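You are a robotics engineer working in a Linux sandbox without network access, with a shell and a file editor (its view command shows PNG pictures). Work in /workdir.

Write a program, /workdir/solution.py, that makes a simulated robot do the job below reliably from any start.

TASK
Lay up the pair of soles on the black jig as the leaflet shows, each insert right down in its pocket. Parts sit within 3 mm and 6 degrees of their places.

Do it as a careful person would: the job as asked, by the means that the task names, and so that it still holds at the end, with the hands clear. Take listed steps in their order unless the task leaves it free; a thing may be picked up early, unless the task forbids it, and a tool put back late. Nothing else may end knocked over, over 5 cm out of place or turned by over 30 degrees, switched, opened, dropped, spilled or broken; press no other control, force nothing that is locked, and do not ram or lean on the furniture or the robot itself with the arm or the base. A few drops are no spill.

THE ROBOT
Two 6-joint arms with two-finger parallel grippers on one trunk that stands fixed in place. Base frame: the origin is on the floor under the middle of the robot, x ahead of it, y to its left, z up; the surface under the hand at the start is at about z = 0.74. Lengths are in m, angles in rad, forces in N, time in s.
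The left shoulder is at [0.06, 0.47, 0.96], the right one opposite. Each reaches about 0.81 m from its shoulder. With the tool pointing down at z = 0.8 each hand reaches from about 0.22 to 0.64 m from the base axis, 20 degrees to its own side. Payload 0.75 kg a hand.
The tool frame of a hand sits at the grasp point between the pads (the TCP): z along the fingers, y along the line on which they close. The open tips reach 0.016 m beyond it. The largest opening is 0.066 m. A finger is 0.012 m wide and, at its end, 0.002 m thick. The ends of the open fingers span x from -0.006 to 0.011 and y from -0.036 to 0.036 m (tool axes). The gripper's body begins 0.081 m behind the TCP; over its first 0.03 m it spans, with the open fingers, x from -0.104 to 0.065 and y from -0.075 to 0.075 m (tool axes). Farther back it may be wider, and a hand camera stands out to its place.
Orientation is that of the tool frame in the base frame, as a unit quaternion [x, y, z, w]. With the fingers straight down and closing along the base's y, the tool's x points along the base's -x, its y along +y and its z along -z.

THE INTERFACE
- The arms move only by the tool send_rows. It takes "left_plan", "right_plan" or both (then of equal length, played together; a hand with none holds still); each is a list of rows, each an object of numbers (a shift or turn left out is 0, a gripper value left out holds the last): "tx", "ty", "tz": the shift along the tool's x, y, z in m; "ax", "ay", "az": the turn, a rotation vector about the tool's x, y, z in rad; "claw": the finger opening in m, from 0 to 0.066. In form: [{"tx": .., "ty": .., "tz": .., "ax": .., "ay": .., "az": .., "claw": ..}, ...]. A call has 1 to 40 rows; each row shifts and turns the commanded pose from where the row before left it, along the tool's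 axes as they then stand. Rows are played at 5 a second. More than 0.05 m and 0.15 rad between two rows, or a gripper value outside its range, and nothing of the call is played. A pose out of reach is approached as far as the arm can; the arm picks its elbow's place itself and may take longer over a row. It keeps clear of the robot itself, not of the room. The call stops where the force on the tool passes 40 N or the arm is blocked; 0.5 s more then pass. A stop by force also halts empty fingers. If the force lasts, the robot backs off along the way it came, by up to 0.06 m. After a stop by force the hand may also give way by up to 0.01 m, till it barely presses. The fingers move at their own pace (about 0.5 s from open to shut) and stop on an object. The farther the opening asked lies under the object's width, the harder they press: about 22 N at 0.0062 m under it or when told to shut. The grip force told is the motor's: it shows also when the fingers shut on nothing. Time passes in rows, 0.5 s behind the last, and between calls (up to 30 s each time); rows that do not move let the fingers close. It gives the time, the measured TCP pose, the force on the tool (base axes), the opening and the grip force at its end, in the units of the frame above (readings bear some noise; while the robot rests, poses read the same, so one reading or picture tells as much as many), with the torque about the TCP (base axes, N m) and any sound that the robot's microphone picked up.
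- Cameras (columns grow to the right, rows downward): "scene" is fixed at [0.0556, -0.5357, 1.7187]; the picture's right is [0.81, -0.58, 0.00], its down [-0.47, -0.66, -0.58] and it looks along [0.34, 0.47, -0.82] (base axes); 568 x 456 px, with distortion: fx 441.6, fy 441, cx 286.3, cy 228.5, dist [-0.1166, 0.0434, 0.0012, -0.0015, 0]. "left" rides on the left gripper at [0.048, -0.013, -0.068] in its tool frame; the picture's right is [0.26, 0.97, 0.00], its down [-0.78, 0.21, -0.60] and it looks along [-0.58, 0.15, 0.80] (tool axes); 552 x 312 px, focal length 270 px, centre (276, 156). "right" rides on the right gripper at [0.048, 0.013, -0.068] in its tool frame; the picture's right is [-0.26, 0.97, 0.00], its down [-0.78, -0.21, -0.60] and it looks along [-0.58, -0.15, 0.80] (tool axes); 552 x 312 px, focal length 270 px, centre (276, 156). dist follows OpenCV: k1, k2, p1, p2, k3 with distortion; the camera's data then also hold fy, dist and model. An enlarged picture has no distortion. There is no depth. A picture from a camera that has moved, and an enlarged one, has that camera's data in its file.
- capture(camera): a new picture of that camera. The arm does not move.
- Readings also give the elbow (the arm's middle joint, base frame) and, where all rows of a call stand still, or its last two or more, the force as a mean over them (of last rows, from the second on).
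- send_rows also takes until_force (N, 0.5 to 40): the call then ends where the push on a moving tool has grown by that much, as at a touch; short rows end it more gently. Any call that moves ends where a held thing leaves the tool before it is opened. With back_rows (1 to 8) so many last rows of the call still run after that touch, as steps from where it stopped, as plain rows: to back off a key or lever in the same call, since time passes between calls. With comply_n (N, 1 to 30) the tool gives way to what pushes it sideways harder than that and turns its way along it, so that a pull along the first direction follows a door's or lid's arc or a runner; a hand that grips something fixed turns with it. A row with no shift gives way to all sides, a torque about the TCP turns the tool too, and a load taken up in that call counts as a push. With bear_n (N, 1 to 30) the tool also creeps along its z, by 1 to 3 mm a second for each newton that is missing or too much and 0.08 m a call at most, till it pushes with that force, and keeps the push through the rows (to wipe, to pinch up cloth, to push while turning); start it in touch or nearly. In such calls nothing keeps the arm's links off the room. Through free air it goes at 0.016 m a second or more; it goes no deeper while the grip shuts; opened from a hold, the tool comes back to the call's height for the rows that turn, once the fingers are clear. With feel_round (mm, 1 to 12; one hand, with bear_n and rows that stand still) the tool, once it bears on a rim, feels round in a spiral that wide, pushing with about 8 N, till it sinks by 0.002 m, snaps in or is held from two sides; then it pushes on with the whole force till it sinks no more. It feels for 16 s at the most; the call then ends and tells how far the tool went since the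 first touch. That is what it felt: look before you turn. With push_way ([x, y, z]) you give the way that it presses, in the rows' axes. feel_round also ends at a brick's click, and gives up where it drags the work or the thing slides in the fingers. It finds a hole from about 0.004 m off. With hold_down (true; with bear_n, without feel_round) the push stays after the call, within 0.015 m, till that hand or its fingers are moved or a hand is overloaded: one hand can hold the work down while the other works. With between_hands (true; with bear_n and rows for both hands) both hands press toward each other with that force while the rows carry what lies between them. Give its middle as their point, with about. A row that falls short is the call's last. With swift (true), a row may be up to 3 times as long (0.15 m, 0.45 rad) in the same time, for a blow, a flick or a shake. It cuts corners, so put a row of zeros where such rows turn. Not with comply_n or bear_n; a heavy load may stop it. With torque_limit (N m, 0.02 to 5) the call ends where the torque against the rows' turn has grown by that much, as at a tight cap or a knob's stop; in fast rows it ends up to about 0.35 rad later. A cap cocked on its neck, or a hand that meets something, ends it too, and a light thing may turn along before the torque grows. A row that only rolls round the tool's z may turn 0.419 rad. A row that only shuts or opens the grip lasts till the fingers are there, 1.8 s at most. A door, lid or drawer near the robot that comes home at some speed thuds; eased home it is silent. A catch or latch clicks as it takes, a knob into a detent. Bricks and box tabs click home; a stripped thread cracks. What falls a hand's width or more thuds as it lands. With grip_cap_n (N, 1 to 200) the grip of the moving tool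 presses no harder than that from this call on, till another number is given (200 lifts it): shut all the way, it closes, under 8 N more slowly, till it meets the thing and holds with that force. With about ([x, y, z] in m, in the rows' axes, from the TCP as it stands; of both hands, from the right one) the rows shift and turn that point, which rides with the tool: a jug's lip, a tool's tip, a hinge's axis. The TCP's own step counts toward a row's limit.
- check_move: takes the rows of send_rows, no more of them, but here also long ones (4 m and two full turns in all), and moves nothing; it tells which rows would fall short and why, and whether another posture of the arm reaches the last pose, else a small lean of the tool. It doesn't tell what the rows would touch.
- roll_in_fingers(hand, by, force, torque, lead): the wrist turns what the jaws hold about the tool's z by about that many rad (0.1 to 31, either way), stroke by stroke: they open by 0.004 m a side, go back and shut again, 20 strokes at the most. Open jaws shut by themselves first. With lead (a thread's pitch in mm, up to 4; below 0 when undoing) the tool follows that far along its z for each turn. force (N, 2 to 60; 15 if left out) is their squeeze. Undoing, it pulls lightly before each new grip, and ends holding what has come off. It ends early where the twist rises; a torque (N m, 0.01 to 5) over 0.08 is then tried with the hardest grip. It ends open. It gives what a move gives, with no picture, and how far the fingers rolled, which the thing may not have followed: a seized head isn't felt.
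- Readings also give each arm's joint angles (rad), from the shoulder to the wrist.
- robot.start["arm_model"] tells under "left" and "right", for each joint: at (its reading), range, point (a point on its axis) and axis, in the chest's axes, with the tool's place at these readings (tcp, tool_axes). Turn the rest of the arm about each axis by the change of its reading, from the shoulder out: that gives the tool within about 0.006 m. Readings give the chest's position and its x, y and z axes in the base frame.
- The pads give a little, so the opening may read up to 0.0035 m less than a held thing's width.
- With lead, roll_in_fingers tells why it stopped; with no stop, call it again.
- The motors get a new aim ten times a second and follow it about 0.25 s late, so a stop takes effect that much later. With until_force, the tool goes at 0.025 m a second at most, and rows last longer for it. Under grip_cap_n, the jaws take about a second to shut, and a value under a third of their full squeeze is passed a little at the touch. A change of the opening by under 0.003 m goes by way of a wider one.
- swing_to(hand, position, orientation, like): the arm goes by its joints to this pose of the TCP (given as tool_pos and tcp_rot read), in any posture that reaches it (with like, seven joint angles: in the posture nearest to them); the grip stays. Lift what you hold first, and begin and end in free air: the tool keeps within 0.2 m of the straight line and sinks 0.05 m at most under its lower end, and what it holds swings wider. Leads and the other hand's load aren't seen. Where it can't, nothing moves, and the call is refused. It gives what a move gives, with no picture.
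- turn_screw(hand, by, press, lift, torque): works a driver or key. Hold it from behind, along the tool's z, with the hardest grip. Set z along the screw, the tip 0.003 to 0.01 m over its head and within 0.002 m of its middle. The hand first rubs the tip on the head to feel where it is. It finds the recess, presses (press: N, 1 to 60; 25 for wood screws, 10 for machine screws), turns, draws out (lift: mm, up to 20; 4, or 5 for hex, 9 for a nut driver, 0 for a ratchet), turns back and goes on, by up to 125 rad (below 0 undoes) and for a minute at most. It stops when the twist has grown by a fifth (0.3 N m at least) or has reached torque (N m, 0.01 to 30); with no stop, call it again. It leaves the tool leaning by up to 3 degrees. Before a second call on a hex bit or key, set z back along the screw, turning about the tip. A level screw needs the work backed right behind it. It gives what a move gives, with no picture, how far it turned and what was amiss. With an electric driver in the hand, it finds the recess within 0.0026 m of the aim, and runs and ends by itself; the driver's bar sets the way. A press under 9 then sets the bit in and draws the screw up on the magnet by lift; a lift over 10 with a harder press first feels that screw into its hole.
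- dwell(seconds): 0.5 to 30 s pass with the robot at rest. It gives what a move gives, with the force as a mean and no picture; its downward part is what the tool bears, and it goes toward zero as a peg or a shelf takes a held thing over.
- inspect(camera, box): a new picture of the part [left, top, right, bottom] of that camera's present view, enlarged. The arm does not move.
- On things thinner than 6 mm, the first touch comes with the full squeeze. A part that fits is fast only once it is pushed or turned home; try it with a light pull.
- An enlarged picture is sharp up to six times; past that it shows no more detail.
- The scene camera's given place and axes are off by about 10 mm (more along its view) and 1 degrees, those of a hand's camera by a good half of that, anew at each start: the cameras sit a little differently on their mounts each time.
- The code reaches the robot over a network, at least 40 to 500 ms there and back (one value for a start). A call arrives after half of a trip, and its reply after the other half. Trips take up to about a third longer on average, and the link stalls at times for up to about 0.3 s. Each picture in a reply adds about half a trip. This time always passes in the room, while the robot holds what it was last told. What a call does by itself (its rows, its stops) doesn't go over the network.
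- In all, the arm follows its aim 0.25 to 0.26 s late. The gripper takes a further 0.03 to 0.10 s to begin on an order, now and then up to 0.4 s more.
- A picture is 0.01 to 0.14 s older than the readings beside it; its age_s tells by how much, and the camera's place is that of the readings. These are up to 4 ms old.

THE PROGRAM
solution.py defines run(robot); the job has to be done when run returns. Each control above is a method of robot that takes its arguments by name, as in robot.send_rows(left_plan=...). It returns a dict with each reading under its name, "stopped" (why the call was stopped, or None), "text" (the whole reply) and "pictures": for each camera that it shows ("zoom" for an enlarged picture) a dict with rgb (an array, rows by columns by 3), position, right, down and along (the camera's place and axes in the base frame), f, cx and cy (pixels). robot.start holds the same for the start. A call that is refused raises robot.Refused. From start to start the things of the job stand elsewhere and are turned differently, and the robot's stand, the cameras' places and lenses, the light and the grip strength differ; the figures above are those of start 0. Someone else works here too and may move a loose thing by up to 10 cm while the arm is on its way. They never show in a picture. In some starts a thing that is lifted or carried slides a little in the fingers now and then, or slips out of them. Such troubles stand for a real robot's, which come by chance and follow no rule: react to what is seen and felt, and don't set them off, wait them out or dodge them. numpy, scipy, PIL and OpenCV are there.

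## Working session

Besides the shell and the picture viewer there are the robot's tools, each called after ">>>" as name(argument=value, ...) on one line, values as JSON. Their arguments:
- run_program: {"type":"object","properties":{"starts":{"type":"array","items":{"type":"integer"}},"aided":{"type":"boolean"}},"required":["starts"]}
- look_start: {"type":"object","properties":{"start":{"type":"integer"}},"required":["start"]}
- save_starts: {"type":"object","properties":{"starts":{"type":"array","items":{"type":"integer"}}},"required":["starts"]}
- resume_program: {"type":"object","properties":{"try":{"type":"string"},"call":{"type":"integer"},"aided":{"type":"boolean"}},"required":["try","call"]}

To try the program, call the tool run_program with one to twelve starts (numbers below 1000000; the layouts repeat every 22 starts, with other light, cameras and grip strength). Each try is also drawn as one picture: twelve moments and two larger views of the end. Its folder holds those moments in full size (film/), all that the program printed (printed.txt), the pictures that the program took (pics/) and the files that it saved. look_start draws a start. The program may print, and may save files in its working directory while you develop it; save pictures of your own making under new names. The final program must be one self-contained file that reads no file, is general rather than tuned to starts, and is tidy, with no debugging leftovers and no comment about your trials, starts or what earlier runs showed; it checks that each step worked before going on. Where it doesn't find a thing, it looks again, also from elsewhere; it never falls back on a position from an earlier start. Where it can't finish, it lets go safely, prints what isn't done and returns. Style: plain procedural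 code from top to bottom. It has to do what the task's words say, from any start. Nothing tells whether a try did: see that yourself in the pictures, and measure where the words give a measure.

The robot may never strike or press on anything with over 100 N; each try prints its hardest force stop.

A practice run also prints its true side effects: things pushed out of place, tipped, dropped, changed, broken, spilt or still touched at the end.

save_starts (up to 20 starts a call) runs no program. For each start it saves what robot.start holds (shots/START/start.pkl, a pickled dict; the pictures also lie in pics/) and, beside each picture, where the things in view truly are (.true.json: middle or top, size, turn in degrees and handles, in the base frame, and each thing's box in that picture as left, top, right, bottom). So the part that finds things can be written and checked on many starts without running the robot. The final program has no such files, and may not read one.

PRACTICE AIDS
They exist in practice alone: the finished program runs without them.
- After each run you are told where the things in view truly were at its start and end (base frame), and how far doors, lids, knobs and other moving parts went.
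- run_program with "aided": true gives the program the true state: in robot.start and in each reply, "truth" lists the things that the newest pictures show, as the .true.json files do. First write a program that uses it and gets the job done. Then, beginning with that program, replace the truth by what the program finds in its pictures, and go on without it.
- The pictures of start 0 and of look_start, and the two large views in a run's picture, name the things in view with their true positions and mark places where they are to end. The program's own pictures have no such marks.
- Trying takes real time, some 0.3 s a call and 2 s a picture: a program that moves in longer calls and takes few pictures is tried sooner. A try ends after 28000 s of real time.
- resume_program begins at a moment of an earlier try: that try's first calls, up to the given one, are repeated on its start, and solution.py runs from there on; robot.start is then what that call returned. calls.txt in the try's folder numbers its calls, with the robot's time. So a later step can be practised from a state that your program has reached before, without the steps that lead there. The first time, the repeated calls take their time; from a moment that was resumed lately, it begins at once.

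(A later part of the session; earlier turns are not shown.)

```bash
cd /workdir && sed -n '/^# -* the job/,$p' final_solution.py; python - <<'EOF'
import ast,re
s=open('/workdir/final_solution.py').read();t=ast.parse(s)
names=[n.name for n in t.body if isinstance(n,ast.FunctionDef)]+[x.id for n in t.body if isinstance(n,ast.Assign) for tt in n.targets for x in ast.walk(tt) if isinstance(x,ast.Name)]
print('unused',[n for n in names if len(re.findall(r'\b'+n+r'\b',s))<2])
import builtins
glob=set(names)|{'itertools','cv2','np','interpolate','ndimage','optimize','spatial','Rotation'}|set(dir(builtins))
for f in t.body:
    if isinstance(f,ast.FunctionDef):
        st={x.id for x in ast.walk(f) if isinstance(x,ast.Name) and isinstance(x.ctx,ast.Store)}|{a.arg for a in ast.walk(f) if isinstance(a,ast.arg)}|{x.name for x in ast.walk(f) if isinstance(x,(ast.FunctionDef,ast.ExceptHandler))}
        ld={x.id for x in ast.walk(f) if isinstance(x,ast.Name) and isinstance(x.ctx,ast.Load)}
        u=st-ld-{'_',f.name};und=ld-st-glob;sh=(st-{f.name})&set(names)
        if u or und or sh: print(f.name,'unused',u,'undefined',und,'shadows',sh)
EOF
```

```text
# ---------------------------------------------------------------- the job

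KINDS = ("outsole", "midsole", "cushion", "shank", "pad")
ATTEMPTS = 25


def get_ready():
    """Calibrate the arms and find the parts. Tells whether the jig was found."""
    overview, close_ups, sightings = [], [], []
    for hand in HANDS:
        park(hand)
    for hand in HANDS:
        use(hand)
        for shift in (0, 0.03, -0.03):
            pictures = survey(hand, shift)
            jig_pictures = calibrate(hand, pictures, sightings)
            if len(jig_pictures) > 5:
                break
        else:
            print("The jig was not found.")
            return False
        sight_fingertips(hand, pictures)
        note_table_colour(hand, pictures)
        overview, close_ups = overview + pictures, close_ups + jig_pictures
    world["board"] = {"name": "jig", "pose": world["jig"], "astray": False, "checks left": 0}
    world["parts"] = [{"name": name, "pose": None, "last seen": None, "failed": [], "ghosts": [],
                       "astray": False, "checks left": 2}
                      for name in list(SHAPES)[1:] + list(INSERTS)]
    for part in world["parts"]:
        part["pose"] = likeliest(part, overview + close_ups * (part["name"] == "shank"), WORK_AREA)
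    for part in world["parts"]:
        if part["pose"] is None:
            find(part)
    map_ground(overview)
    return True


def carry(part, foot):
    """Move a part one step toward its place on a foot, or with no foot out of the way.

    Tells whether it was let go in its place."""
    side = np.sign(part["pose"][1, 3] - world["jig"][1, 3])
    target = seat_of(part["name"], foot) if foot else world["jig"] @ pose((0, 0.05 * side, 0.03))
    step = plan(part, target, set_aside=not foot)
    if step is None:
        part["ghosts"].append(part["pose"])
        lose(part, part["pose"][:3, 3])
        return False
    grip, start, end, last = step
    if not take(part, grip, start):
        return False
    if last:
        return insert(part, grip["hand"], foot, end)
    lay_down(part, grip["hand"], end)
    return False


def set_aside(part):
    """See to it that a part lies neither on the jig nor on a sole. Tells whether that worked."""
    for _ in range(ATTEMPTS):
        if part["pose"] is None and not find(part):
            return False
        if not on_jig(part["pose"], 0.01) and not (
                part["name"] in INSERTS and soles_under(part, part["pose"][:3, 3])):
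            return True
        carry(part, None)
    return False


def lies_at(part, seat):
    if part["pose"] is None:
        return False
    off = between(nearest_alike(part["name"], seat, part["pose"]), part["pose"])
    return length(off[:2]) < 2 * MM and abs(off[5]) < 0.05


def lay(part, foot, placed=False):
    """Bring a part into its place on one foot and seat it there. Tells whether that worked."""
    base, seat = base_of(part["name"], foot), seat_insert if part["name"] in INSERTS else seat_sole
    for _ in range(ATTEMPTS):
        if base["astray"]:
            base.update({"astray": False, "checks left": base["checks left"] - 1})
            if not lay(base, foot, placed=True):
                return False
        elif placed:
            if seat(part, foot):
                return True
            placed = base["astray"] and part["pose"] is not None
        elif part["pose"] is not None or find(part):
            placed = carry(part, foot) or lies_at(part, seat_of(part["name"], foot))
        else:
            return False
    return False


def lay_up():
    """Clear the jig and lay the parts in the leaflet's order. Tells whether all went in."""
    if not all(set_aside(part) for part in lying_parts()[::-1]):
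        return False
    for kind, (foot, side) in itertools.product(KINDS, FEET.items()):
        free = [part for part in world["parts"] if part["name"] in (kind, f"{foot} {kind}")
                and not any(part is other for other in world["laid"].values())]
        part = min(free, key=lambda each: 1 if each["pose"] is None else side * each["pose"][1, 3])
        if not lay(part, foot):
            return False
        world["laid"][kind, foot] = part
    return True


def look_over():
    """Look at the finished soles once more, and seat again any insert that has left its pocket."""
    for foot in FEET:
        pictures = views_of(world["laid"]["midsole", foot]["pose"][:3, 3], foot, 0.2, 0.03)
        for kind in INSERTS:
            seat = seat_of(kind, foot)
            seen = look_at(kind, seat, pictures) if pictures else seat
            if seen is None or gap(seen, seat) > 3 * MM:
                part = world["laid"].pop((kind, foot))
                if lay(part, foot, placed=True):
                    world["laid"][kind, foot] = part


def withdraw():
    """Set down whatever is still held, and take both hands clear of the work."""
    for hand in HANDS:
        if arms[hand]["load"]:
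            height = held_pose(hand)[2, 3] - relief(None)[cells(held_pose(hand)[:3, 3])]
            glide(hand, DOWN * height)
            let_go(hand)
        park(hand)


def run(robot):
    world.clear()
    world.update(robot=robot, laid={})
    set_up_arms(robot.start)
    try:
        if get_ready() and lay_up():
            look_over()
    except robot.Refused as refusal:
        print(f"A call was refused: {refusal}")
    finally:
        withdraw()
    for kind, foot in itertools.product(KINDS, FEET):
        if (kind, foot) not in world["laid"]:
            print(f"Not done: the {foot} {kind} is not in its place.")
unused []
rounded_outline unused set() undefined set() shadows {'run'}
move unused set() undefined set() shadows {'run'}
match_edges unused set() undefined set() shadows {'lower'}
track unused set() undefined set() shadows {'slopes'}
column unused set() undefined set() shadows {'rise'}
grips_of unused set() undefined set() shadows {'holds'}
plan unused set() undefined set() shadows {'set_aside'}
```

```bash
cd /workdir && ls && ls src && cat mk.sh && cat final.py && wc -l src/*
```

```text
__pycache__
cal2.py
cal4.py
dev
ed.py
final.py
final_solution.py
jigfit.py
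kin.py
mk.sh
mont.py
off.py
old
pics
runs
shape.py
shots
solution.py
src
src_v1
src_v2
src_v3
src_v4
src_v5
start0
t.py
t10.py
t11.py
t12.py
t13.py
t14.py
t15.py
t16.py
t17.py
t18.py
t19.py
t2.py
t20.py
t21.py
t22.py
t23.py
t24.py
t25.py
t26.py
t27.py
t28.py
t29.py
t3.py
t30.py
t31.py
t32.py
t33.py
t34.py
t4.py
t5.py
t6.py
t7.py
t8.py
t9.py
tmp
vis0.py
a_shapes.py
b_arm.py
c_vision.py
d_calib.py
dev_log.py
e_world.py
f_plan.py
g_handle.py
h_run.py
x1.py
x2.py
x3.py
x4.py
x5.py
x6.py
x7.py
x8.py
x9.py
#!/bin/bash
cd /workdir/src; cat $(ls [a-c]_*.py) dev_log.py $(ls [d-h]_*.py | grep -v dev_) "$@" > ../solution.py; python -m py_compile ../solution.py && wc -l ../solution.py
import re,glob
src=''.join(open(f).read() for f in sorted(glob.glob('/workdir/src/[a-h]_*.py')) if 'dev_' not in f)
lines=[l for l in src.split('\n') if not re.match(r'\s*(note\(|checkpoint\(|world\["tag"\] =)',l)]
out='\n'.join(lines).rstrip()+'\n'
open('/workdir/final_solution.py','w').write(out)
compile(out,'final','exec');print(len(lines),'lines')
for i,l in enumerate(out.split('\n'),1):
    if len(l)>100: print(i,len(l),l)
  215 src/a_shapes.py
  152 src/b_arm.py
  177 src/c_vision.py
  123 src/d_calib.py
   41 src/dev_log.py
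  256 src/e_world.py
  263 src/f_plan.py
  419 src/g_handle.py
  152 src/h_run.py
   40 src/x1.py
   40 src/x2.py
   59 src/x3.py
   50 src/x4.py
    8 src/x5.py
   58 src/x6.py
   31 src/x7.py
    7 src/x8.py
   21 src/x9.py
 2112 total
```

```bash
cd /workdir && python final.py && sed -n 1,620p final_solution.py
```

```text
1722 lines
"""Lay up a pair of soles on the jig: outsoles, midsoles, cushions, shanks, pads.

The hand cameras find the jig and the parts by their edges. The jig's printed outlines
calibrate the arms. Poses are 4 x 4 matrices; lengths are in m, angles in rad.
"""
import itertools

import cv2
import numpy as np
from scipy import interpolate, ndimage, optimize, spatial
from scipy.spatial.transform import Rotation

MM = 0.001
TABLE = 0.74
OPEN = 0.066
HANDS = ("left", "right")


# ---------------------------------------------------------------- poses

def pose(position=(0, 0, 0), turn=(0, 0, 0)):
    matrix = np.eye(4)
    matrix[:3, :3] = Rotation.from_rotvec(turn).as_matrix()
    matrix[:3, 3] = position
    return matrix


def spin(axis, angle):
    """Poses that turn about the x, y or z axis (0, 1, 2), for one angle or many."""
    matrix = np.tile(np.eye(4), np.shape(angle) + (1, 1))
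    i, j = (axis + 1) % 3, (axis + 2) % 3
    matrix[..., i, i] = matrix[..., j, j] = np.cos(angle)
    matrix[..., j, i] = np.sin(angle)
    matrix[..., i, j] = -np.sin(angle)
    return matrix


def inverse(matrix):
    return np.linalg.inv(matrix)


def apply(matrix, points):
    return points @ np.swapaxes(matrix[..., :3, :3], -1, -2) + matrix[..., None, :3, 3]


def between(first, second):
    """Shift and turn that lead from one pose to another, in the axes of the first."""
    step = inverse(first) @ second
    turn = Rotation.from_matrix(step[..., :3, :3]).as_rotvec()
    return np.concatenate([step[..., :3, 3], turn], axis=-1)


def raised(matrix, height):
    return pose((0, 0, height)) @ matrix


def yaw_of(matrix):
    return np.arctan2(matrix[1, 0], matrix[0, 0])


def flat(matrix, height):
    """The same place and heading, lying level at this height."""
    return pose((*matrix[:2, 3], height), (0, 0, yaw_of(matrix)))


def wrapped(angle):
    return (angle + np.pi) % (2 * np.pi) - np.pi


def length(vectors):
    return np.linalg.norm(vectors, axis=-1)


# ---------------------------------------------------------------- the shapes of the things
# Each thing has its origin in the middle of its underside. Soles point along x.

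RIGHT_MIDSOLE = MM * np.array([
    (-110.8, -1.8), (-108.9, -12.2), (-103.4, -21.2), (-94.9, -27.6), (-84.8, -30.6),
    (-74.2, -31.1), (-63.5, -31.3), (-52.9, -31.6), (-42.3, -31.9), (-31.7, -32.3),
    (-21.1, -33.0), (-10.5, -34.2), (0.0, -35.4), (10.6, -36.5), (21.2, -37.1), (31.8, -37.7),
    (42.5, -38.0), (53.1, -37.5), (63.4, -35.2), (73.4, -31.5), (83.0, -26.9), (91.9, -21.2),
    (100.0, -14.2), (106.4, -5.8), (109.9, 4.2), (107.4, 14.4), (100.1, 22.1), (91.0, 27.5),
    (81.1, 31.3), (70.8, 34.0), (60.3, 35.7), (49.7, 36.4), (39.2, 35.7), (29.1, 32.2),
    (19.3, 28.2), (9.2, 24.9), (-1.0, 21.8), (-11.2, 18.9), (-21.6, 17.0), (-32.3, 16.8),
    (-42.8, 18.4), (-53.0, 21.1), (-63.3, 23.9), (-73.7, 26.0), (-84.3, 26.3), (-94.6, 23.7),
    (-103.1, 17.5), (-108.8, 8.6)])
RIM_PROFILE = MM * np.array([
    (-115, -70, -50, -30, -10, 20, 50, 80, 100, 115),
    (16.6, 16.3, 15.5, 13.7, 12.3, 11.1, 10.6, 10.9, 12.3, 15.2)])
RIGHT_PINS = MM * np.array([
    (111, -12), (111, 21), (53.5, -47.5), (53.5, 45),
    (-88, -40.5), (-88, 34.5), (-115.5, -22.5), (-115.5, 17)])
JIG_SIZE = MM * np.array((269.6, 249.8, 12))
NEST_SPACING, PIN_HEIGHT, OUTSOLE_FLOOR = 120 * MM, 10 * MM, 3.9 * MM
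FEET = {"right": 1, "left": -1}
# Length, width, corner radius and height of each insert; its pocket's middle and floor.
INSERTS = {"cushion": MM * np.array((34, 34, 17, 12)),
           "shank": MM * np.array((60, 16, 6.3, 6)),
           "pad": MM * np.array((36, 46, 12.3, 9))}
POCKETS = {"cushion": MM * np.array((-80.2, -2.4, 11)),
           "shank": MM * np.array((-18.5, -8.1, 13.5)),
           "pad": MM * np.array((50.1, -0.9, 7.5))}
# Weights on red, green and blue that come out higher on a thing than next to it.
BRIGHT, DARK = (0.3, 0.2, 0.5), (-0.4, -0.4, -0.2)
BLUE, GREEN, ORANGE = (-0.5, 0, 0.5), (-0.5, 0.7, -0.2), (0.5, 0, -0.5)


def normals(outline):
    along = np.roll(outline, -1, axis=0) - np.roll(outline, 1, axis=0)
    return along[:, ::-1] * (1, -1) / length(along)[:, None]


def sole_outline(foot, margin):
    """The outline of a midsole, counterclockwise and grown by a margin."""
    points = np.vstack([RIGHT_MIDSOLE, RIGHT_MIDSOLE[:1]]) * (1, FEET[foot])
    curve = interpolate.CubicSpline(np.linspace(0, 1, len(points)), points, bc_type="periodic")
    outline = curve(np.arange(120) / 120)[::FEET[foot]]
    return outline + margin * normals(outline)


def rounded_outline(long, wide, radius, margin=0, count=48):
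    angle = np.linspace(0, 2 * np.pi, 400) + 1e-6
    way = np.c_[np.cos(angle), np.sin(angle)]
    points = np.sign(way) * (long / 2 - radius, wide / 2 - radius) + (radius + margin) * way
    run = np.r_[0, np.cumsum(length(np.diff(points, axis=0)))]
    return interpolate.interp1d(run, points, axis=0)(np.arange(count) * run[-1] / count)


def midsole_top(x):
    return 17.6 * MM - 0.0481 * x


def rim_top(x):
    return np.interp(x, *RIM_PROFILE)


def ring(outline, top, colour, bottom=None, hole=False, line=False):
    """Edge points. With a bottom it is a wall's silhouette, with line a printed line."""
    ones = np.ones(len(outline))
    return {"top": np.c_[outline, top * ones],
            "bottom": np.c_[outline, (top if bottom is None else bottom) * ones],
            "along": np.cross((0, 0, -1 if hole else 1), np.c_[normals(outline), 0 * ones]),
            "colour": np.outer(ones, colour), "line": line * ones > 0}


def shape(outline, height, rings, turns=1, blur=1.2):
    """A thing that looks the same in so many headings, with edges true to so many pixels."""
    edges = {key: np.concatenate([each[key] for each in rings]) for key in rings[0]}
    rim = np.c_[outline, height * np.ones(len(outline))]
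    fine = interpolate.interp1d(range(len(rim) + 1), np.vstack([rim, rim[:1]]), axis=0)(
        np.arange(0, len(rim), 1 / 8))
    surface = np.linspace(fine * (1, 0, 1), fine, int(np.abs(rim[:, 1]).max() / MM))
    return dict(edges, outline=outline, height=rim[:, 2], surface=surface.reshape(-1, 3),
                turns=turns, blur=blur)


def outsole_shape(foot):
    outer, inner = sole_outline(foot, 3.6 * MM), sole_outline(foot, 0.45 * MM)
    top = rim_top(outer[:, 0])
    thing = shape(outer, top + 1.5 * MM, [ring(outer, top + 0.4 * MM, BLUE),
                                          ring(inner, top - 0.4 * MM, BLUE, hole=True)])
    hollow = spatial.KDTree(outer).query(thing["surface"][:, :2])[0] > 5 * MM
    thing["surface"][hollow, 2] = OUTSOLE_FLOOR
    return thing


def pocket_rim(kind, foot, colour, hole):
    rim = rounded_outline(*INSERTS[kind][:3], margin=0.47 * MM)
    rim = rim + POCKETS[kind][:2] * (1, FEET[foot])
    return ring(rim, midsole_top(rim[:, 0]), colour, hole=hole)


def midsole_shape(foot, pockets=tuple(POCKETS)):
    outline = sole_outline(foot, 0)
    top = midsole_top(outline[:, 0])
    rims = [pocket_rim(kind, foot, BRIGHT, hole=True) for kind in pockets]
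    return shape(outline, top, [ring(outline, top - 0.8 * MM, BRIGHT)] + rims)


def insert_shape(kind, colour, bevel=False):
    """An insert by the outer edge of the bevel round its top, or by the inner one."""
    *size, height = INSERTS[kind]
    margin, below = (-1 * MM, 0) if bevel else (-0.2 * MM, 1 * MM)
    edge = ring(rounded_outline(*size, margin=margin), height - below, colour)
    return shape(rounded_outline(*size), height, [edge], 24 if kind == "cushion" else 2, blur=1.8)


def jig_shape():
    board = rounded_outline(*JIG_SIZE[:2], 4 * MM, count=80) - (0.4 * MM, 0)
    rings = [ring(sole_outline(foot, 2.4 * MM) - (0, side * NEST_SPACING / 2), JIG_SIZE[2],
                  BRIGHT, line=True) for foot, side in FEET.items()]
    rings.append(ring(board, JIG_SIZE[2] - 1.7 * MM, DARK, bottom=1.7 * MM))
    return shape(board, JIG_SIZE[2], rings)


def fingertips_shape():
    """Three edges of each open fingertip, in the tool frame."""
    ends = MM * np.array([((8.82, 3.59, 12.86), (11.98, 9.3, -1.58)),
                          ((1, 0, 15.75), (7, 0, 15.75)),
                          ((-9.51, 2.21, -7.35), (-2.63, 0.33, 12.29))]) + (0, OPEN / 2, 0)
    ends = np.concatenate([ends[:, ::-1], ends * (1, -1, 1)])
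    points = np.concatenate([np.linspace(*pair, 8) for pair in ends])
    return {"top": points, "bottom": points, "along": np.repeat(np.diff(ends, axis=1)[:, 0], 8, 0),
            "colour": np.tile(DARK, (48, 1)), "line": np.zeros(48, bool), "blur": 1.2}


SHAPES = {"jig": jig_shape(),
          "left outsole": outsole_shape("left"), "right outsole": outsole_shape("right"),
          "left midsole": midsole_shape("left"), "right midsole": midsole_shape("right"),
          "cushion": insert_shape("cushion", GREEN),
          "shank": insert_shape("shank", DARK),
          "pad": insert_shape("pad", ORANGE)}
SHANK_ON_DARK = insert_shape("shank", BRIGHT, bevel=True)


# ---------------------------------------------------------------- the arms
# Joints: waist, shoulder, elbow, forearm roll, wrist pitch, wrist roll; all are zero with
# the arm stretched out ahead. "joints" are the angles as the robot reads them.

UPPER_ARM, FOREARM, WRIST = 0.3059, 0.3, 0.1997
LOWEST = np.array((-2.2, -2.6, 0.42, -2.4, 0.22, -3.02))
HIGHEST = np.array((2.2, -0.18, 2.6, 2.4, 2.12, 3.02))
WRIST_TO_TOOL = pose((WRIST, 0, 0)) @ spin(1, np.pi / 2)
# An arm's errors: joint offsets, sag under gravity, joint gains, and shifts and turns of the
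# camera on the hand and of the arm against the bench.
OFFSET, SAG, GAIN, MOUNT, STAND = (slice(i, i + 6) for i in range(0, 30, 6))
ERROR_SPREAD = np.repeat((0.04, 0.002, 0.008, 0.006, 0.008, 0.012, 0.012, 1e-4),
                         (6, 6, 6, 3, 3, 3, 2, 1))
BENCH_MIDDLE = pose((0.5, 0, TABLE))

arms = {}
world = {}


def links(hand, joints):
    """The frames of the six joints and of the tool."""
    frame, frames = pose(arms[hand]["shoulder"]), []
    for i, (axis, reach) in enumerate(zip((2, 1, 1, 0, 1, 0), (0, 0, UPPER_ARM, 0, FOREARM, 0))):
        frame = frame @ pose((reach, 0, 0)) @ spin(axis, joints[..., i])
        frames.append(frame)
    return frames + [frame @ WRIST_TO_TOOL]


def joint_angles(hand, tool, least_bend=0):
    """Inverse kinematics. Out of reach, the elbow comes out at its least bend."""
    wrist = tool[..., :3, 3] - WRIST * tool[..., :3, 2] - arms[hand]["shoulder"]
    waist = np.arctan2(wrist[..., 1], wrist[..., 0])
    cosine = (length(wrist) ** 2 - UPPER_ARM ** 2 - FOREARM ** 2) / (2 * UPPER_ARM * FOREARM)
    elbow = np.arccos(np.clip(cosine, -1, np.cos(least_bend)))
    shoulder = -np.arctan2(wrist[..., 2], length(wrist[..., :2])) - np.arctan2(
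        FOREARM * np.sin(elbow), UPPER_ARM + FOREARM * np.cos(elbow))
    rest = spin(1, -shoulder - elbow) @ spin(2, -waist) @ tool @ inverse(WRIST_TO_TOOL)
    return np.stack([waist, shoulder, elbow, np.arctan2(rest[..., 1, 0], -rest[..., 2, 0]),
                     np.arccos(np.clip(rest[..., 0, 0], -1, 1)),
                     np.arctan2(rest[..., 0, 1], rest[..., 0, 2])], axis=-1)


def joint_errors(hand, joints, errors):
    """How far the joints truly stand from their readings."""
    frames = links(hand, joints)
    weights = ((1, 8, (0.21, 0, 0, 1)), (3, 7, (0.19, 0, 0, 1)), (6, 9, (-0.015, 0, -0.1, 1)))
    torque = np.zeros(np.shape(joints))
    for i, axis in enumerate((2, 1, 1, 0, 1, 0)):
        for link, weight, middle in weights:
            if link >= i:
                lever = (frames[link] @ middle - frames[i][..., 3])[..., :3]
                torque[..., i] += np.sum(
                    frames[i][..., :3, axis] * np.cross(lever, (0, 0, -weight)), axis=-1)
    usual = (-1.6 * arms[hand]["shoulder"][1], -0.7, 0.9, 0, 1.1, 0)
    return errors[OFFSET] + errors[SAG] * torque + errors[GAIN] * (joints - usual)


def stand(errors):
    return BENCH_MIDDLE @ pose(errors[STAND][:3], errors[STAND][3:]) @ inverse(BENCH_MIDDLE)


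def hand_pose(hand, joints, errors):
    return stand(errors) @ links(hand, joints + joint_errors(hand, joints, errors))[-1]


def tool_pose(hand, joints=None):
    """Where the tool truly is."""
    arm = arms[hand]
    return hand_pose(hand, arm["joints"] if joints is None else joints, arm["errors"]) @ arm["tips"]


def camera_pose(hand, joints, errors):
    mount = arms[hand]["mount"] @ pose(errors[MOUNT][:3], errors[MOUNT][3:])
    return hand_pose(hand, joints, errors) @ mount


def joints_for(hand, tool, exact=True):
    """The readings at which the tool truly has this pose."""
    errors = arms[hand]["errors"]
    true = joint_angles(hand, inverse(stand(errors)) @ tool @ inverse(arms[hand]["tips"]), 0.25)
    joints = true - errors[OFFSET]
    for _ in range(2 * exact):
        joints = true - joint_errors(hand, joints, errors)
    return wrapped(joints)


def allowed(joints, margin=0):
    return np.all((joints > LOWEST + margin) & (joints < HIGHEST - margin), axis=-1)


def pointing(heading, lean, camera_ahead):
    """Fingers that point down and lean toward a heading, closing across it."""
    return spin(2, heading) @ spin(1, np.pi - lean) @ spin(2, np.pi * camera_ahead)


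def frame_of(axes, position):
    matrix = pose(position)
    matrix[:3, :3] = Rotation.from_matrix(np.transpose(axes)).as_matrix()
    return matrix


def given_camera(shot):
    return frame_of([shot["right"], shot["down"], shot["along"]], shot["position"])


def set_up_arms(start):
    chest = np.round(start["chest position"], 3)
    for hand in HANDS:
        model = start["arm_model"][hand]
        tool = frame_of(model["tool_axes"], chest + model["tcp"])
        arms[hand] = {"shoulder": chest + model["point"][1], "errors": np.zeros(30),
                      "mount": inverse(tool) @ given_camera(start["pictures"][hand]),
                      "width": start[hand + "_width"], "load": None, "tips": np.eye(4)}
        arms[hand]["joints"] = arms[hand]["aim"] = joint_angles(hand, tool)


def send(hand, rows):
    """Play rows and note where the hand has got to. Tells whether they all ran."""
    arm = arms[hand]
    reply = world["robot"].send_rows(**{hand + "_plan": rows})
    tool = pose(reply[hand + "_tool_pos"], Rotation.from_quat(reply[hand + "_tcp_rot"]).as_rotvec())
    arm["joints"], arm["width"] = joint_angles(hand, tool), reply[hand + "_width"]
    ran = not reply["stopped"] and "short" not in reply["text"]
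    if not ran:
        arm["aim"] = arm["joints"]
    return ran


def move(hand, legs, claw=None):
    """Follow legs of (joint waypoints, share of full speed), then rest for a moment."""
    arm = arms[hand]
    aims = [arm["aim"]]
    for waypoints, pace in legs:
        path = np.concatenate([np.linspace(a, b, 12)
                               for a, b in zip([aims[-1], *waypoints], waypoints)])
        tools = links(hand, path)[-1]
        steps = between(tools[:-1], tools[1:])
        rows = np.max([length(steps[:, :3]) / 0.044, length(steps[:, 3:]) / 0.135,
                       np.abs(np.diff(path, axis=0)).max(axis=1) / 0.2], axis=0)
        run = np.r_[0, np.cumsum(rows / pace + 1e-9)]
        stops = np.linspace(0, run[-1], int(np.ceil(run[-1])) + 1)[1:]
        aims.extend(interpolate.interp1d(run, path, axis=0)(stops))
    aims.extend([aims[-1]] * 2)
    tools = links(hand, np.array(aims))[-1]
    rows = [dict(zip(("tx", "ty", "tz", "ax", "ay", "az"), step.tolist()))
            for step in between(tools[:-1], tools[1:])]
    if claw is not None:
        rows[0]["claw"] = float(claw)
    arm["aim"] = aims[-1]
    return all(send(hand, rows[i:i + 40]) for i in range(0, len(rows), 40))


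# ---------------------------------------------------------------- seeing

# Cross sections of a finger: tool z, least and greatest x, inner and outer y from the pad.
FINGER = MM * np.array([(15.5, -1.5, 9, 0, 2), (-42, -15.5, 25, 3.5, 17),
                        (-50, -17, 31.5, 8, 24), (-66, -20, 31.5, 8, 26)])
# How far a thing may be from where it is expected: shifts and turns in its own axes, and how
# much wider it may look.
FIXED = 1e-5
LYING = np.array((0.02, 0.02, 0.001, 0.005, 0.005, 0.3, FIXED))
ANYHOW = np.array((0.03, 0.03, 0.03, 0.15, 0.15, 0.3, FIXED))


def finger_corners(width):
    """Corners by finger and cross section, in the tool frame."""
    return np.array([[[(x, side * (width / 2 + y), z) for x in (x0, x1) for y in (y0, y1)]
                      for z, x0, x1, y0, y1 in FINGER] for side in (-1, 1)])


def photo(hand):
    arm = arms[hand]
    shot = world["robot"].capture(camera=hand)["pictures"][hand]
    arm["joints"] = joint_angles(hand, given_camera(shot) @ inverse(arm["mount"]))
    return {"hand": hand, "joints": arm["joints"], "width": arm["width"], "rgb": shot["rgb"],
            "focus": shot["f"], "middle": np.array((shot["cx"], shot["cy"])) - 0.5}


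def camera_of(picture):
    errors = arms[picture["hand"]]["errors"]
    if picture.get("errors") is not errors:
        picture["errors"] = errors
        picture["camera"] = camera_pose(picture["hand"], picture["joints"], errors)
    return picture["camera"]


def project(picture, points):
    """Pixels of points that are given in the camera's frame."""
    depth = np.maximum(points[..., 2:], 1e-3)
    return points[..., :2] / depth * picture["focus"] + picture["middle"]


def sample(image, pixels):
    pixels = np.clip(pixels, -9, 9999).astype(np.float32)
    return cv2.remap(image.astype(np.float32), pixels, None, cv2.INTER_LINEAR)


def clear_view(picture):
    """Mask of what neither the fingers nor what they hold hide."""
    hidden = np.zeros(picture["rgb"].shape[:2], np.uint8)
    to_camera = inverse(camera_of(picture))
    tool = to_camera @ tool_pose(picture["hand"], picture["joints"])
    for finger in () if picture["width"] is None else apply(tool, finger_corners(picture["width"])):
        for first, second in zip(finger, finger[1:]):
            corners = np.vstack([first, second])
            points = np.linspace(corners[:, None], corners[None], 12).reshape(-1, 3)
            points = points[points[:, 2] > 4 * MM]
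            if len(points):
                cv2.fillConvexPoly(hidden, cv2.convexHull(np.int32(project(picture, points))), 1)
    for thing, place in picture.get("covers", ()):
        for share in (0, 0.5, 1):
            points = np.c_[thing["outline"], share * thing["height"]]
            pixels = project(picture, apply(to_camera @ place, points))
            cv2.fillPoly(hidden, [np.int32(pixels)], 1)
    hidden[[0, -1]] = hidden[:, [0, -1]] = 1
    return 1 - cv2.dilate(hidden, cv2.getStructuringElement(cv2.MORPH_ELLIPSE, (9, 9)))


def match_edges(thing, in_camera, picture, mask, reach):
    """Look for each edge point within some pixels across the edge.

    Returns the points, their pixels as found, the ways across, and which of them are in
    view and which were found."""
    top, bottom = (project(picture, apply(in_camera, thing[key])) for key in ("top", "bottom"))
    ahead = thing["top"] + 1e-4 * thing["along"]
    across = (project(picture, apply(in_camera, ahead)) - top)[:, ::-1] * (-1, 1)
    across /= length(across)[:, None] + 1e-12
    lower = np.sum((bottom - top) * across, axis=1, keepdims=True) > 0
    points, pixels = np.where(lower, thing["bottom"], thing["top"]), np.where(lower, bottom, top)

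    offsets = np.arange(-reach - 4, reach + 4.1, 0.5)
    strip = pixels[:, None] + offsets[:, None] * across[:, None]
    profile = np.einsum("ijk,ik->ij", sample(picture["rgb"], strip), thing["colour"])
    step = -2 * ndimage.gaussian_filter1d(profile, 1.5, order=1)
    crest = -8 * ndimage.gaussian_filter1d(profile, 2.5, order=2)
    free = sample(mask, strip)[:, 7:-7] > 0.5
    strength, offsets = np.where(thing["line"][:, None], crest, step)[:, 7:-7], offsets[7:-7]
    before, here, after = strength[:, :-2], strength[:, 1:-1], strength[:, 2:]
    peaks = (here >= before) & (here > after) & free[:, 1:-1] & (here > 2.5)
    liking = peaks * here * (1 - 0.6 * (offsets[1:-1] / reach) ** 2)
    best = np.arange(len(points)), liking.argmax(axis=1)
    bend = np.minimum(before[best] - 2 * here[best] + after[best], -1e-6)
    shift = offsets[1:-1][best[1]] + 0.25 * np.clip((before[best] - after[best]) / bend, -1, 1)
    in_view = free[:, len(offsets) // 2] & (apply(in_camera, points)[:, 2] > 0.02)
    return points, pixels + shift[:, None] * across, across, in_view, in_view & peaks[best]


def track(thing, expected, spread, pictures, reaches=(10, 6, 4, 2.5, 2)):
    """Fit a thing's pose to its edges in pictures, and how much wider it looks than it is.

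    Returns the pose, the share of its edges in view that fit, how much of the thing was
    in view (1 for all of it in one picture), and the matches of the last picture."""
    place, wider, blur = expected, 0, thing["blur"]
    views = [(each, inverse(camera_of(each)), clear_view(each)) for each in pictures]
    for reach in np.maximum(reaches, np.round(3.3 * blur) / 2):
        found = [match_edges(thing, to_camera @ place, picture, mask, reach)
                 for picture, to_camera, mask in views]
        for _ in range(3):
            slopes = [np.diag(1 / spread)]
            misses, fitting = [np.r_[between(expected, place), wider] / spread], 0
            for (picture, to_camera, _), (points, pixels, across, _, good) in zip(views, found):
                points, pixels, across = points[good], pixels[good], across[good]
                seen = apply(to_camera @ place, points)
                scale = picture["focus"] / seen[:, 2]
                miss = np.sum((project(picture, seen) - pixels) * across, axis=1) + wider * scale
                way = np.c_[across, -np.sum(across * seen[:, :2], axis=1) / seen[:, 2]]
                way = way * scale[:, None] @ (to_camera @ place)[:3, :3]
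                weight = 1 / np.hypot(1, 4 * miss / reach) / blur
                slopes.append(np.c_[way, np.cross(points, way), scale] * weight[:, None])
                misses.append(miss * weight)
                close = np.abs(miss) < blur
                fitting += close.sum()
            step = -np.linalg.lstsq(np.vstack(slopes), np.concatenate(misses), rcond=None)[0]
            place, wider = place @ pose(step[:3], step[3:6]), wider + step[6]
    in_view = sum(each[3].sum() for each in found)
    return {"pose": place, "fit": fitting / max(in_view, 1), "seen": in_view / len(thing["top"]),
            "matches": (points[close], pixels[close], across[close])}


def top_view(picture, box, height, cell):
    """The picture laid on a level plane (rows along x), and where it shows that plane."""
    x, y = np.meshgrid(np.arange(box[0], box[1], cell), np.arange(box[2], box[3], cell),
                       indexing="ij")
    points = apply(inverse(camera_of(picture)), np.dstack([x, y, np.full_like(x, height)]))
    pixels = project(picture, points)
    steep = length(points) < 1.9 * (camera_of(picture)[2, 3] - height)
    return sample(picture["rgb"], pixels), steep & (sample(clear_view(picture), pixels) > 0.9)


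def candidates(thing, pictures, box, base, cell, count):
    """The likeliest level poses of a thing in a box (x from, x to, y from, y to)."""
    colours, which = np.unique(np.c_[thing["colour"], thing["line"]], axis=0, return_inverse=True)
    which, angles = which.ravel(), np.arange(16) * np.pi / 8
    margin = int(length(thing["top"][:, :2]).max() / cell) + 2
    wide = np.add(box, margin * cell * np.array((-1, 1, -1, 1)))
    votes, voters = 0, 0
    for picture in pictures:
        image, valid = top_view(picture, wide, base + thing["top"][:, 2].mean(), cell / 2)
        image, valid = cv2.pyrDown(image), cv2.erode(np.uint8(valid), np.ones((5, 5)))[::2, ::2]
        layers = []
        for *colour, line in colours:
            value = image @ np.float32(colour)
            down, right = np.gradient(value)
            crest = cv2.morphologyEx(value, cv2.MORPH_TOPHAT, np.ones((3, 3)))
            for angle in angles:
                step = -down * np.cos(angle) - right * np.sin(angle)
                sharp = np.maximum(step, 0) ** 3 / (down ** 2 + right ** 2 + 1e-3)
                vote = cv2.dilate(np.float32(crest if line else sharp), np.ones((2, 2)))
                layers.append(vote / (vote + 6) * valid)
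        votes, voters = votes + np.array(layers), voters + np.float32(valid)
    votes = np.where(voters > 0, votes / np.maximum(voters, 1), np.float32(0.2))

    rows, columns = np.subtract(voters.shape, 2 * margin)
    best, best_yaw = np.zeros((rows, columns), np.float32), np.zeros((rows, columns))
    picked = np.arange(0, len(which), max(1, len(which) // 48))
    for yaw in np.arange(0, 2 * np.pi / thing["turns"], max(2 / margin, 0.07)):
        points = np.int32(np.round(apply(spin(2, yaw), thing["top"][picked]) / cell)) + margin
        out = apply(spin(2, yaw - np.pi / 2), thing["along"][picked])
        layer = 16 * which[picked] + np.int32(
            np.round(np.arctan2(out[:, 1], out[:, 0]) * 8 / np.pi)) % 16
        score = sum(votes[k, i:i + rows, j:j + columns] for k, (i, j, _) in zip(layer, points))
        best, best_yaw = np.maximum(best, score), np.where(score > best, yaw, best_yaw)
    peaks = np.argwhere(best == ndimage.maximum_filter(best, 7))
    peaks = peaks[np.argsort(-best[tuple(peaks.T)])[:count]]
    return [(best[i, j] / len(picked),
             pose((box[0] + i * cell, box[2] + j * cell, base), (0, 0, best_yaw[i, j])))
            for i, j in peaks]


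# ---------------------------------------------------------------- calibrating on the jig

BENCH = (0.18, 0.8, -0.7, 0.64)
# Places on one half of the bench to look at, with the heading and the lean of the fingers.
SURVEY = ((0.5, 0.45, 1.75, 0.45), (0.33, 0.36, 0.15, 0.4), (0.48, 0.35, 0.15, 0.4),
          (0.63, 0.35, 0.15, 0.5), (0.64, 0.15, -0.1, 0.6), (0.48, 0.13, 0, 0.4),
          (0.34, 0.06, 0, 0.4))


def fit_calibration(sightings):
    """Fit both arms' errors and the jig's pose to the jig's edges as they were seen."""
    def unpack(values):
        jig = pose((*values[60:62], TABLE), (0, 0, values[62]))
        return dict(zip(HANDS, values[:60].reshape(2, 30))), jig

    def misses(values):
        errors, jig = unpack(values)
        result = [values[:60] / np.tile(ERROR_SPREAD, 2)]
        for hand in HANDS:
            mine = [each for each in sightings if each[0]["hand"] == hand]
            joints = np.reshape([picture["joints"] for picture, _ in mine], (-1, 6))
            views = inverse(camera_pose(hand, joints, errors[hand])) @ jig
            for view, (picture, (points, pixels, across)) in zip(views, mine):
                miss = np.sum((project(picture, apply(view, points)) - pixels) * across, axis=1)
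                result.append(miss * np.sqrt(40 / len(miss)) / 0.5)
        return np.concatenate(result)

    start = np.r_[arms["left"]["errors"], arms["right"]["errors"],
                  world["jig"][:2, 3], yaw_of(world["jig"])]
    fit = optimize.least_squares(misses, start, method="lm", x_scale=0.01, ftol=1e-4)
    errors, world["jig"] = unpack(fit.x)
    for hand in HANDS:
        arms[hand]["errors"] = errors[hand]


def sight_jig(picture, search):
    """The jig's edges in one picture, or None."""
    jig = SHAPES["jig"]
    guesses = [world["jig"]] if "jig" in world else []
    if search:
        guesses += [guess for _, guess in candidates(jig, [picture], BENCH, TABLE, 0.004, 2)]
    fits = [track(jig, guess @ spin(2, turn * np.pi), ANYHOW, [picture], (20, 14, 10, 6, 4, 2))
            for guess in guesses for turn in range(1 + search)]
    best = max(fits, key=lambda fit: fit["fit"] * (fit["seen"] > 0.3))
    return best if best["fit"] > 0.7 and best["seen"] > 0.3 else None


def sight_fingertips(hand, pictures):
    """Measure where the open fingertips lie before the camera."""
    ground = np.percentile([picture["rgb"] for picture in pictures], 75, axis=0)
    picture = dict(pictures[0], rgb=60 * np.log(ground + 60), width=None)
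    expected = tool_pose(hand, picture["joints"])
    fit = track(fingertips_shape(), expected, np.repeat((0.003, 0.003, FIXED), (3, 3, 1)),
                [picture], (14, 10, 6, 4, 2))
    if fit["fit"] > 0.7:
        arms[hand]["tips"] = arms[hand]["tips"] @ inverse(expected) @ fit["pose"]


def viewpoint(hand, target, distance, turn):
    """The tool poses from which the upper half of the picture shows a target."""
    sight = distance * np.array([(0, -0.2, 0.98)])
    tool = np.array(turn)
    tool[..., :3, 3] = target - apply(turn @ arms[hand]["mount"], sight)[..., 0, :]
    return tool


def jig_viewpoints(hand, count):
    """Postures that look at the jig and differ from one another as much as possible."""
    turns = np.array([pointing(heading, lean, ahead) for heading in np.arange(12) * np.pi / 6
                      for lean in (0.1, 0.35, 0.6) for ahead in (0, 1)])
    targets = apply(world["jig"], 0.03 * np.array([(-1, -1, 0), (-1, 1, 0), (1, -1, 0), (1, 1, 0)]))
    tools = np.concatenate([viewpoint(hand, target, distance, turns)
                            for target in targets for distance in (0.17, 0.27)])
    joints = joints_for(hand, tools)
    downward = (tools @ arms[hand]["mount"])[:, 2, 2] < -0.72
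    joints = joints[allowed(joints, 0.12) & downward & (tools[:, 2, 3] > TABLE + 0.085)]
```

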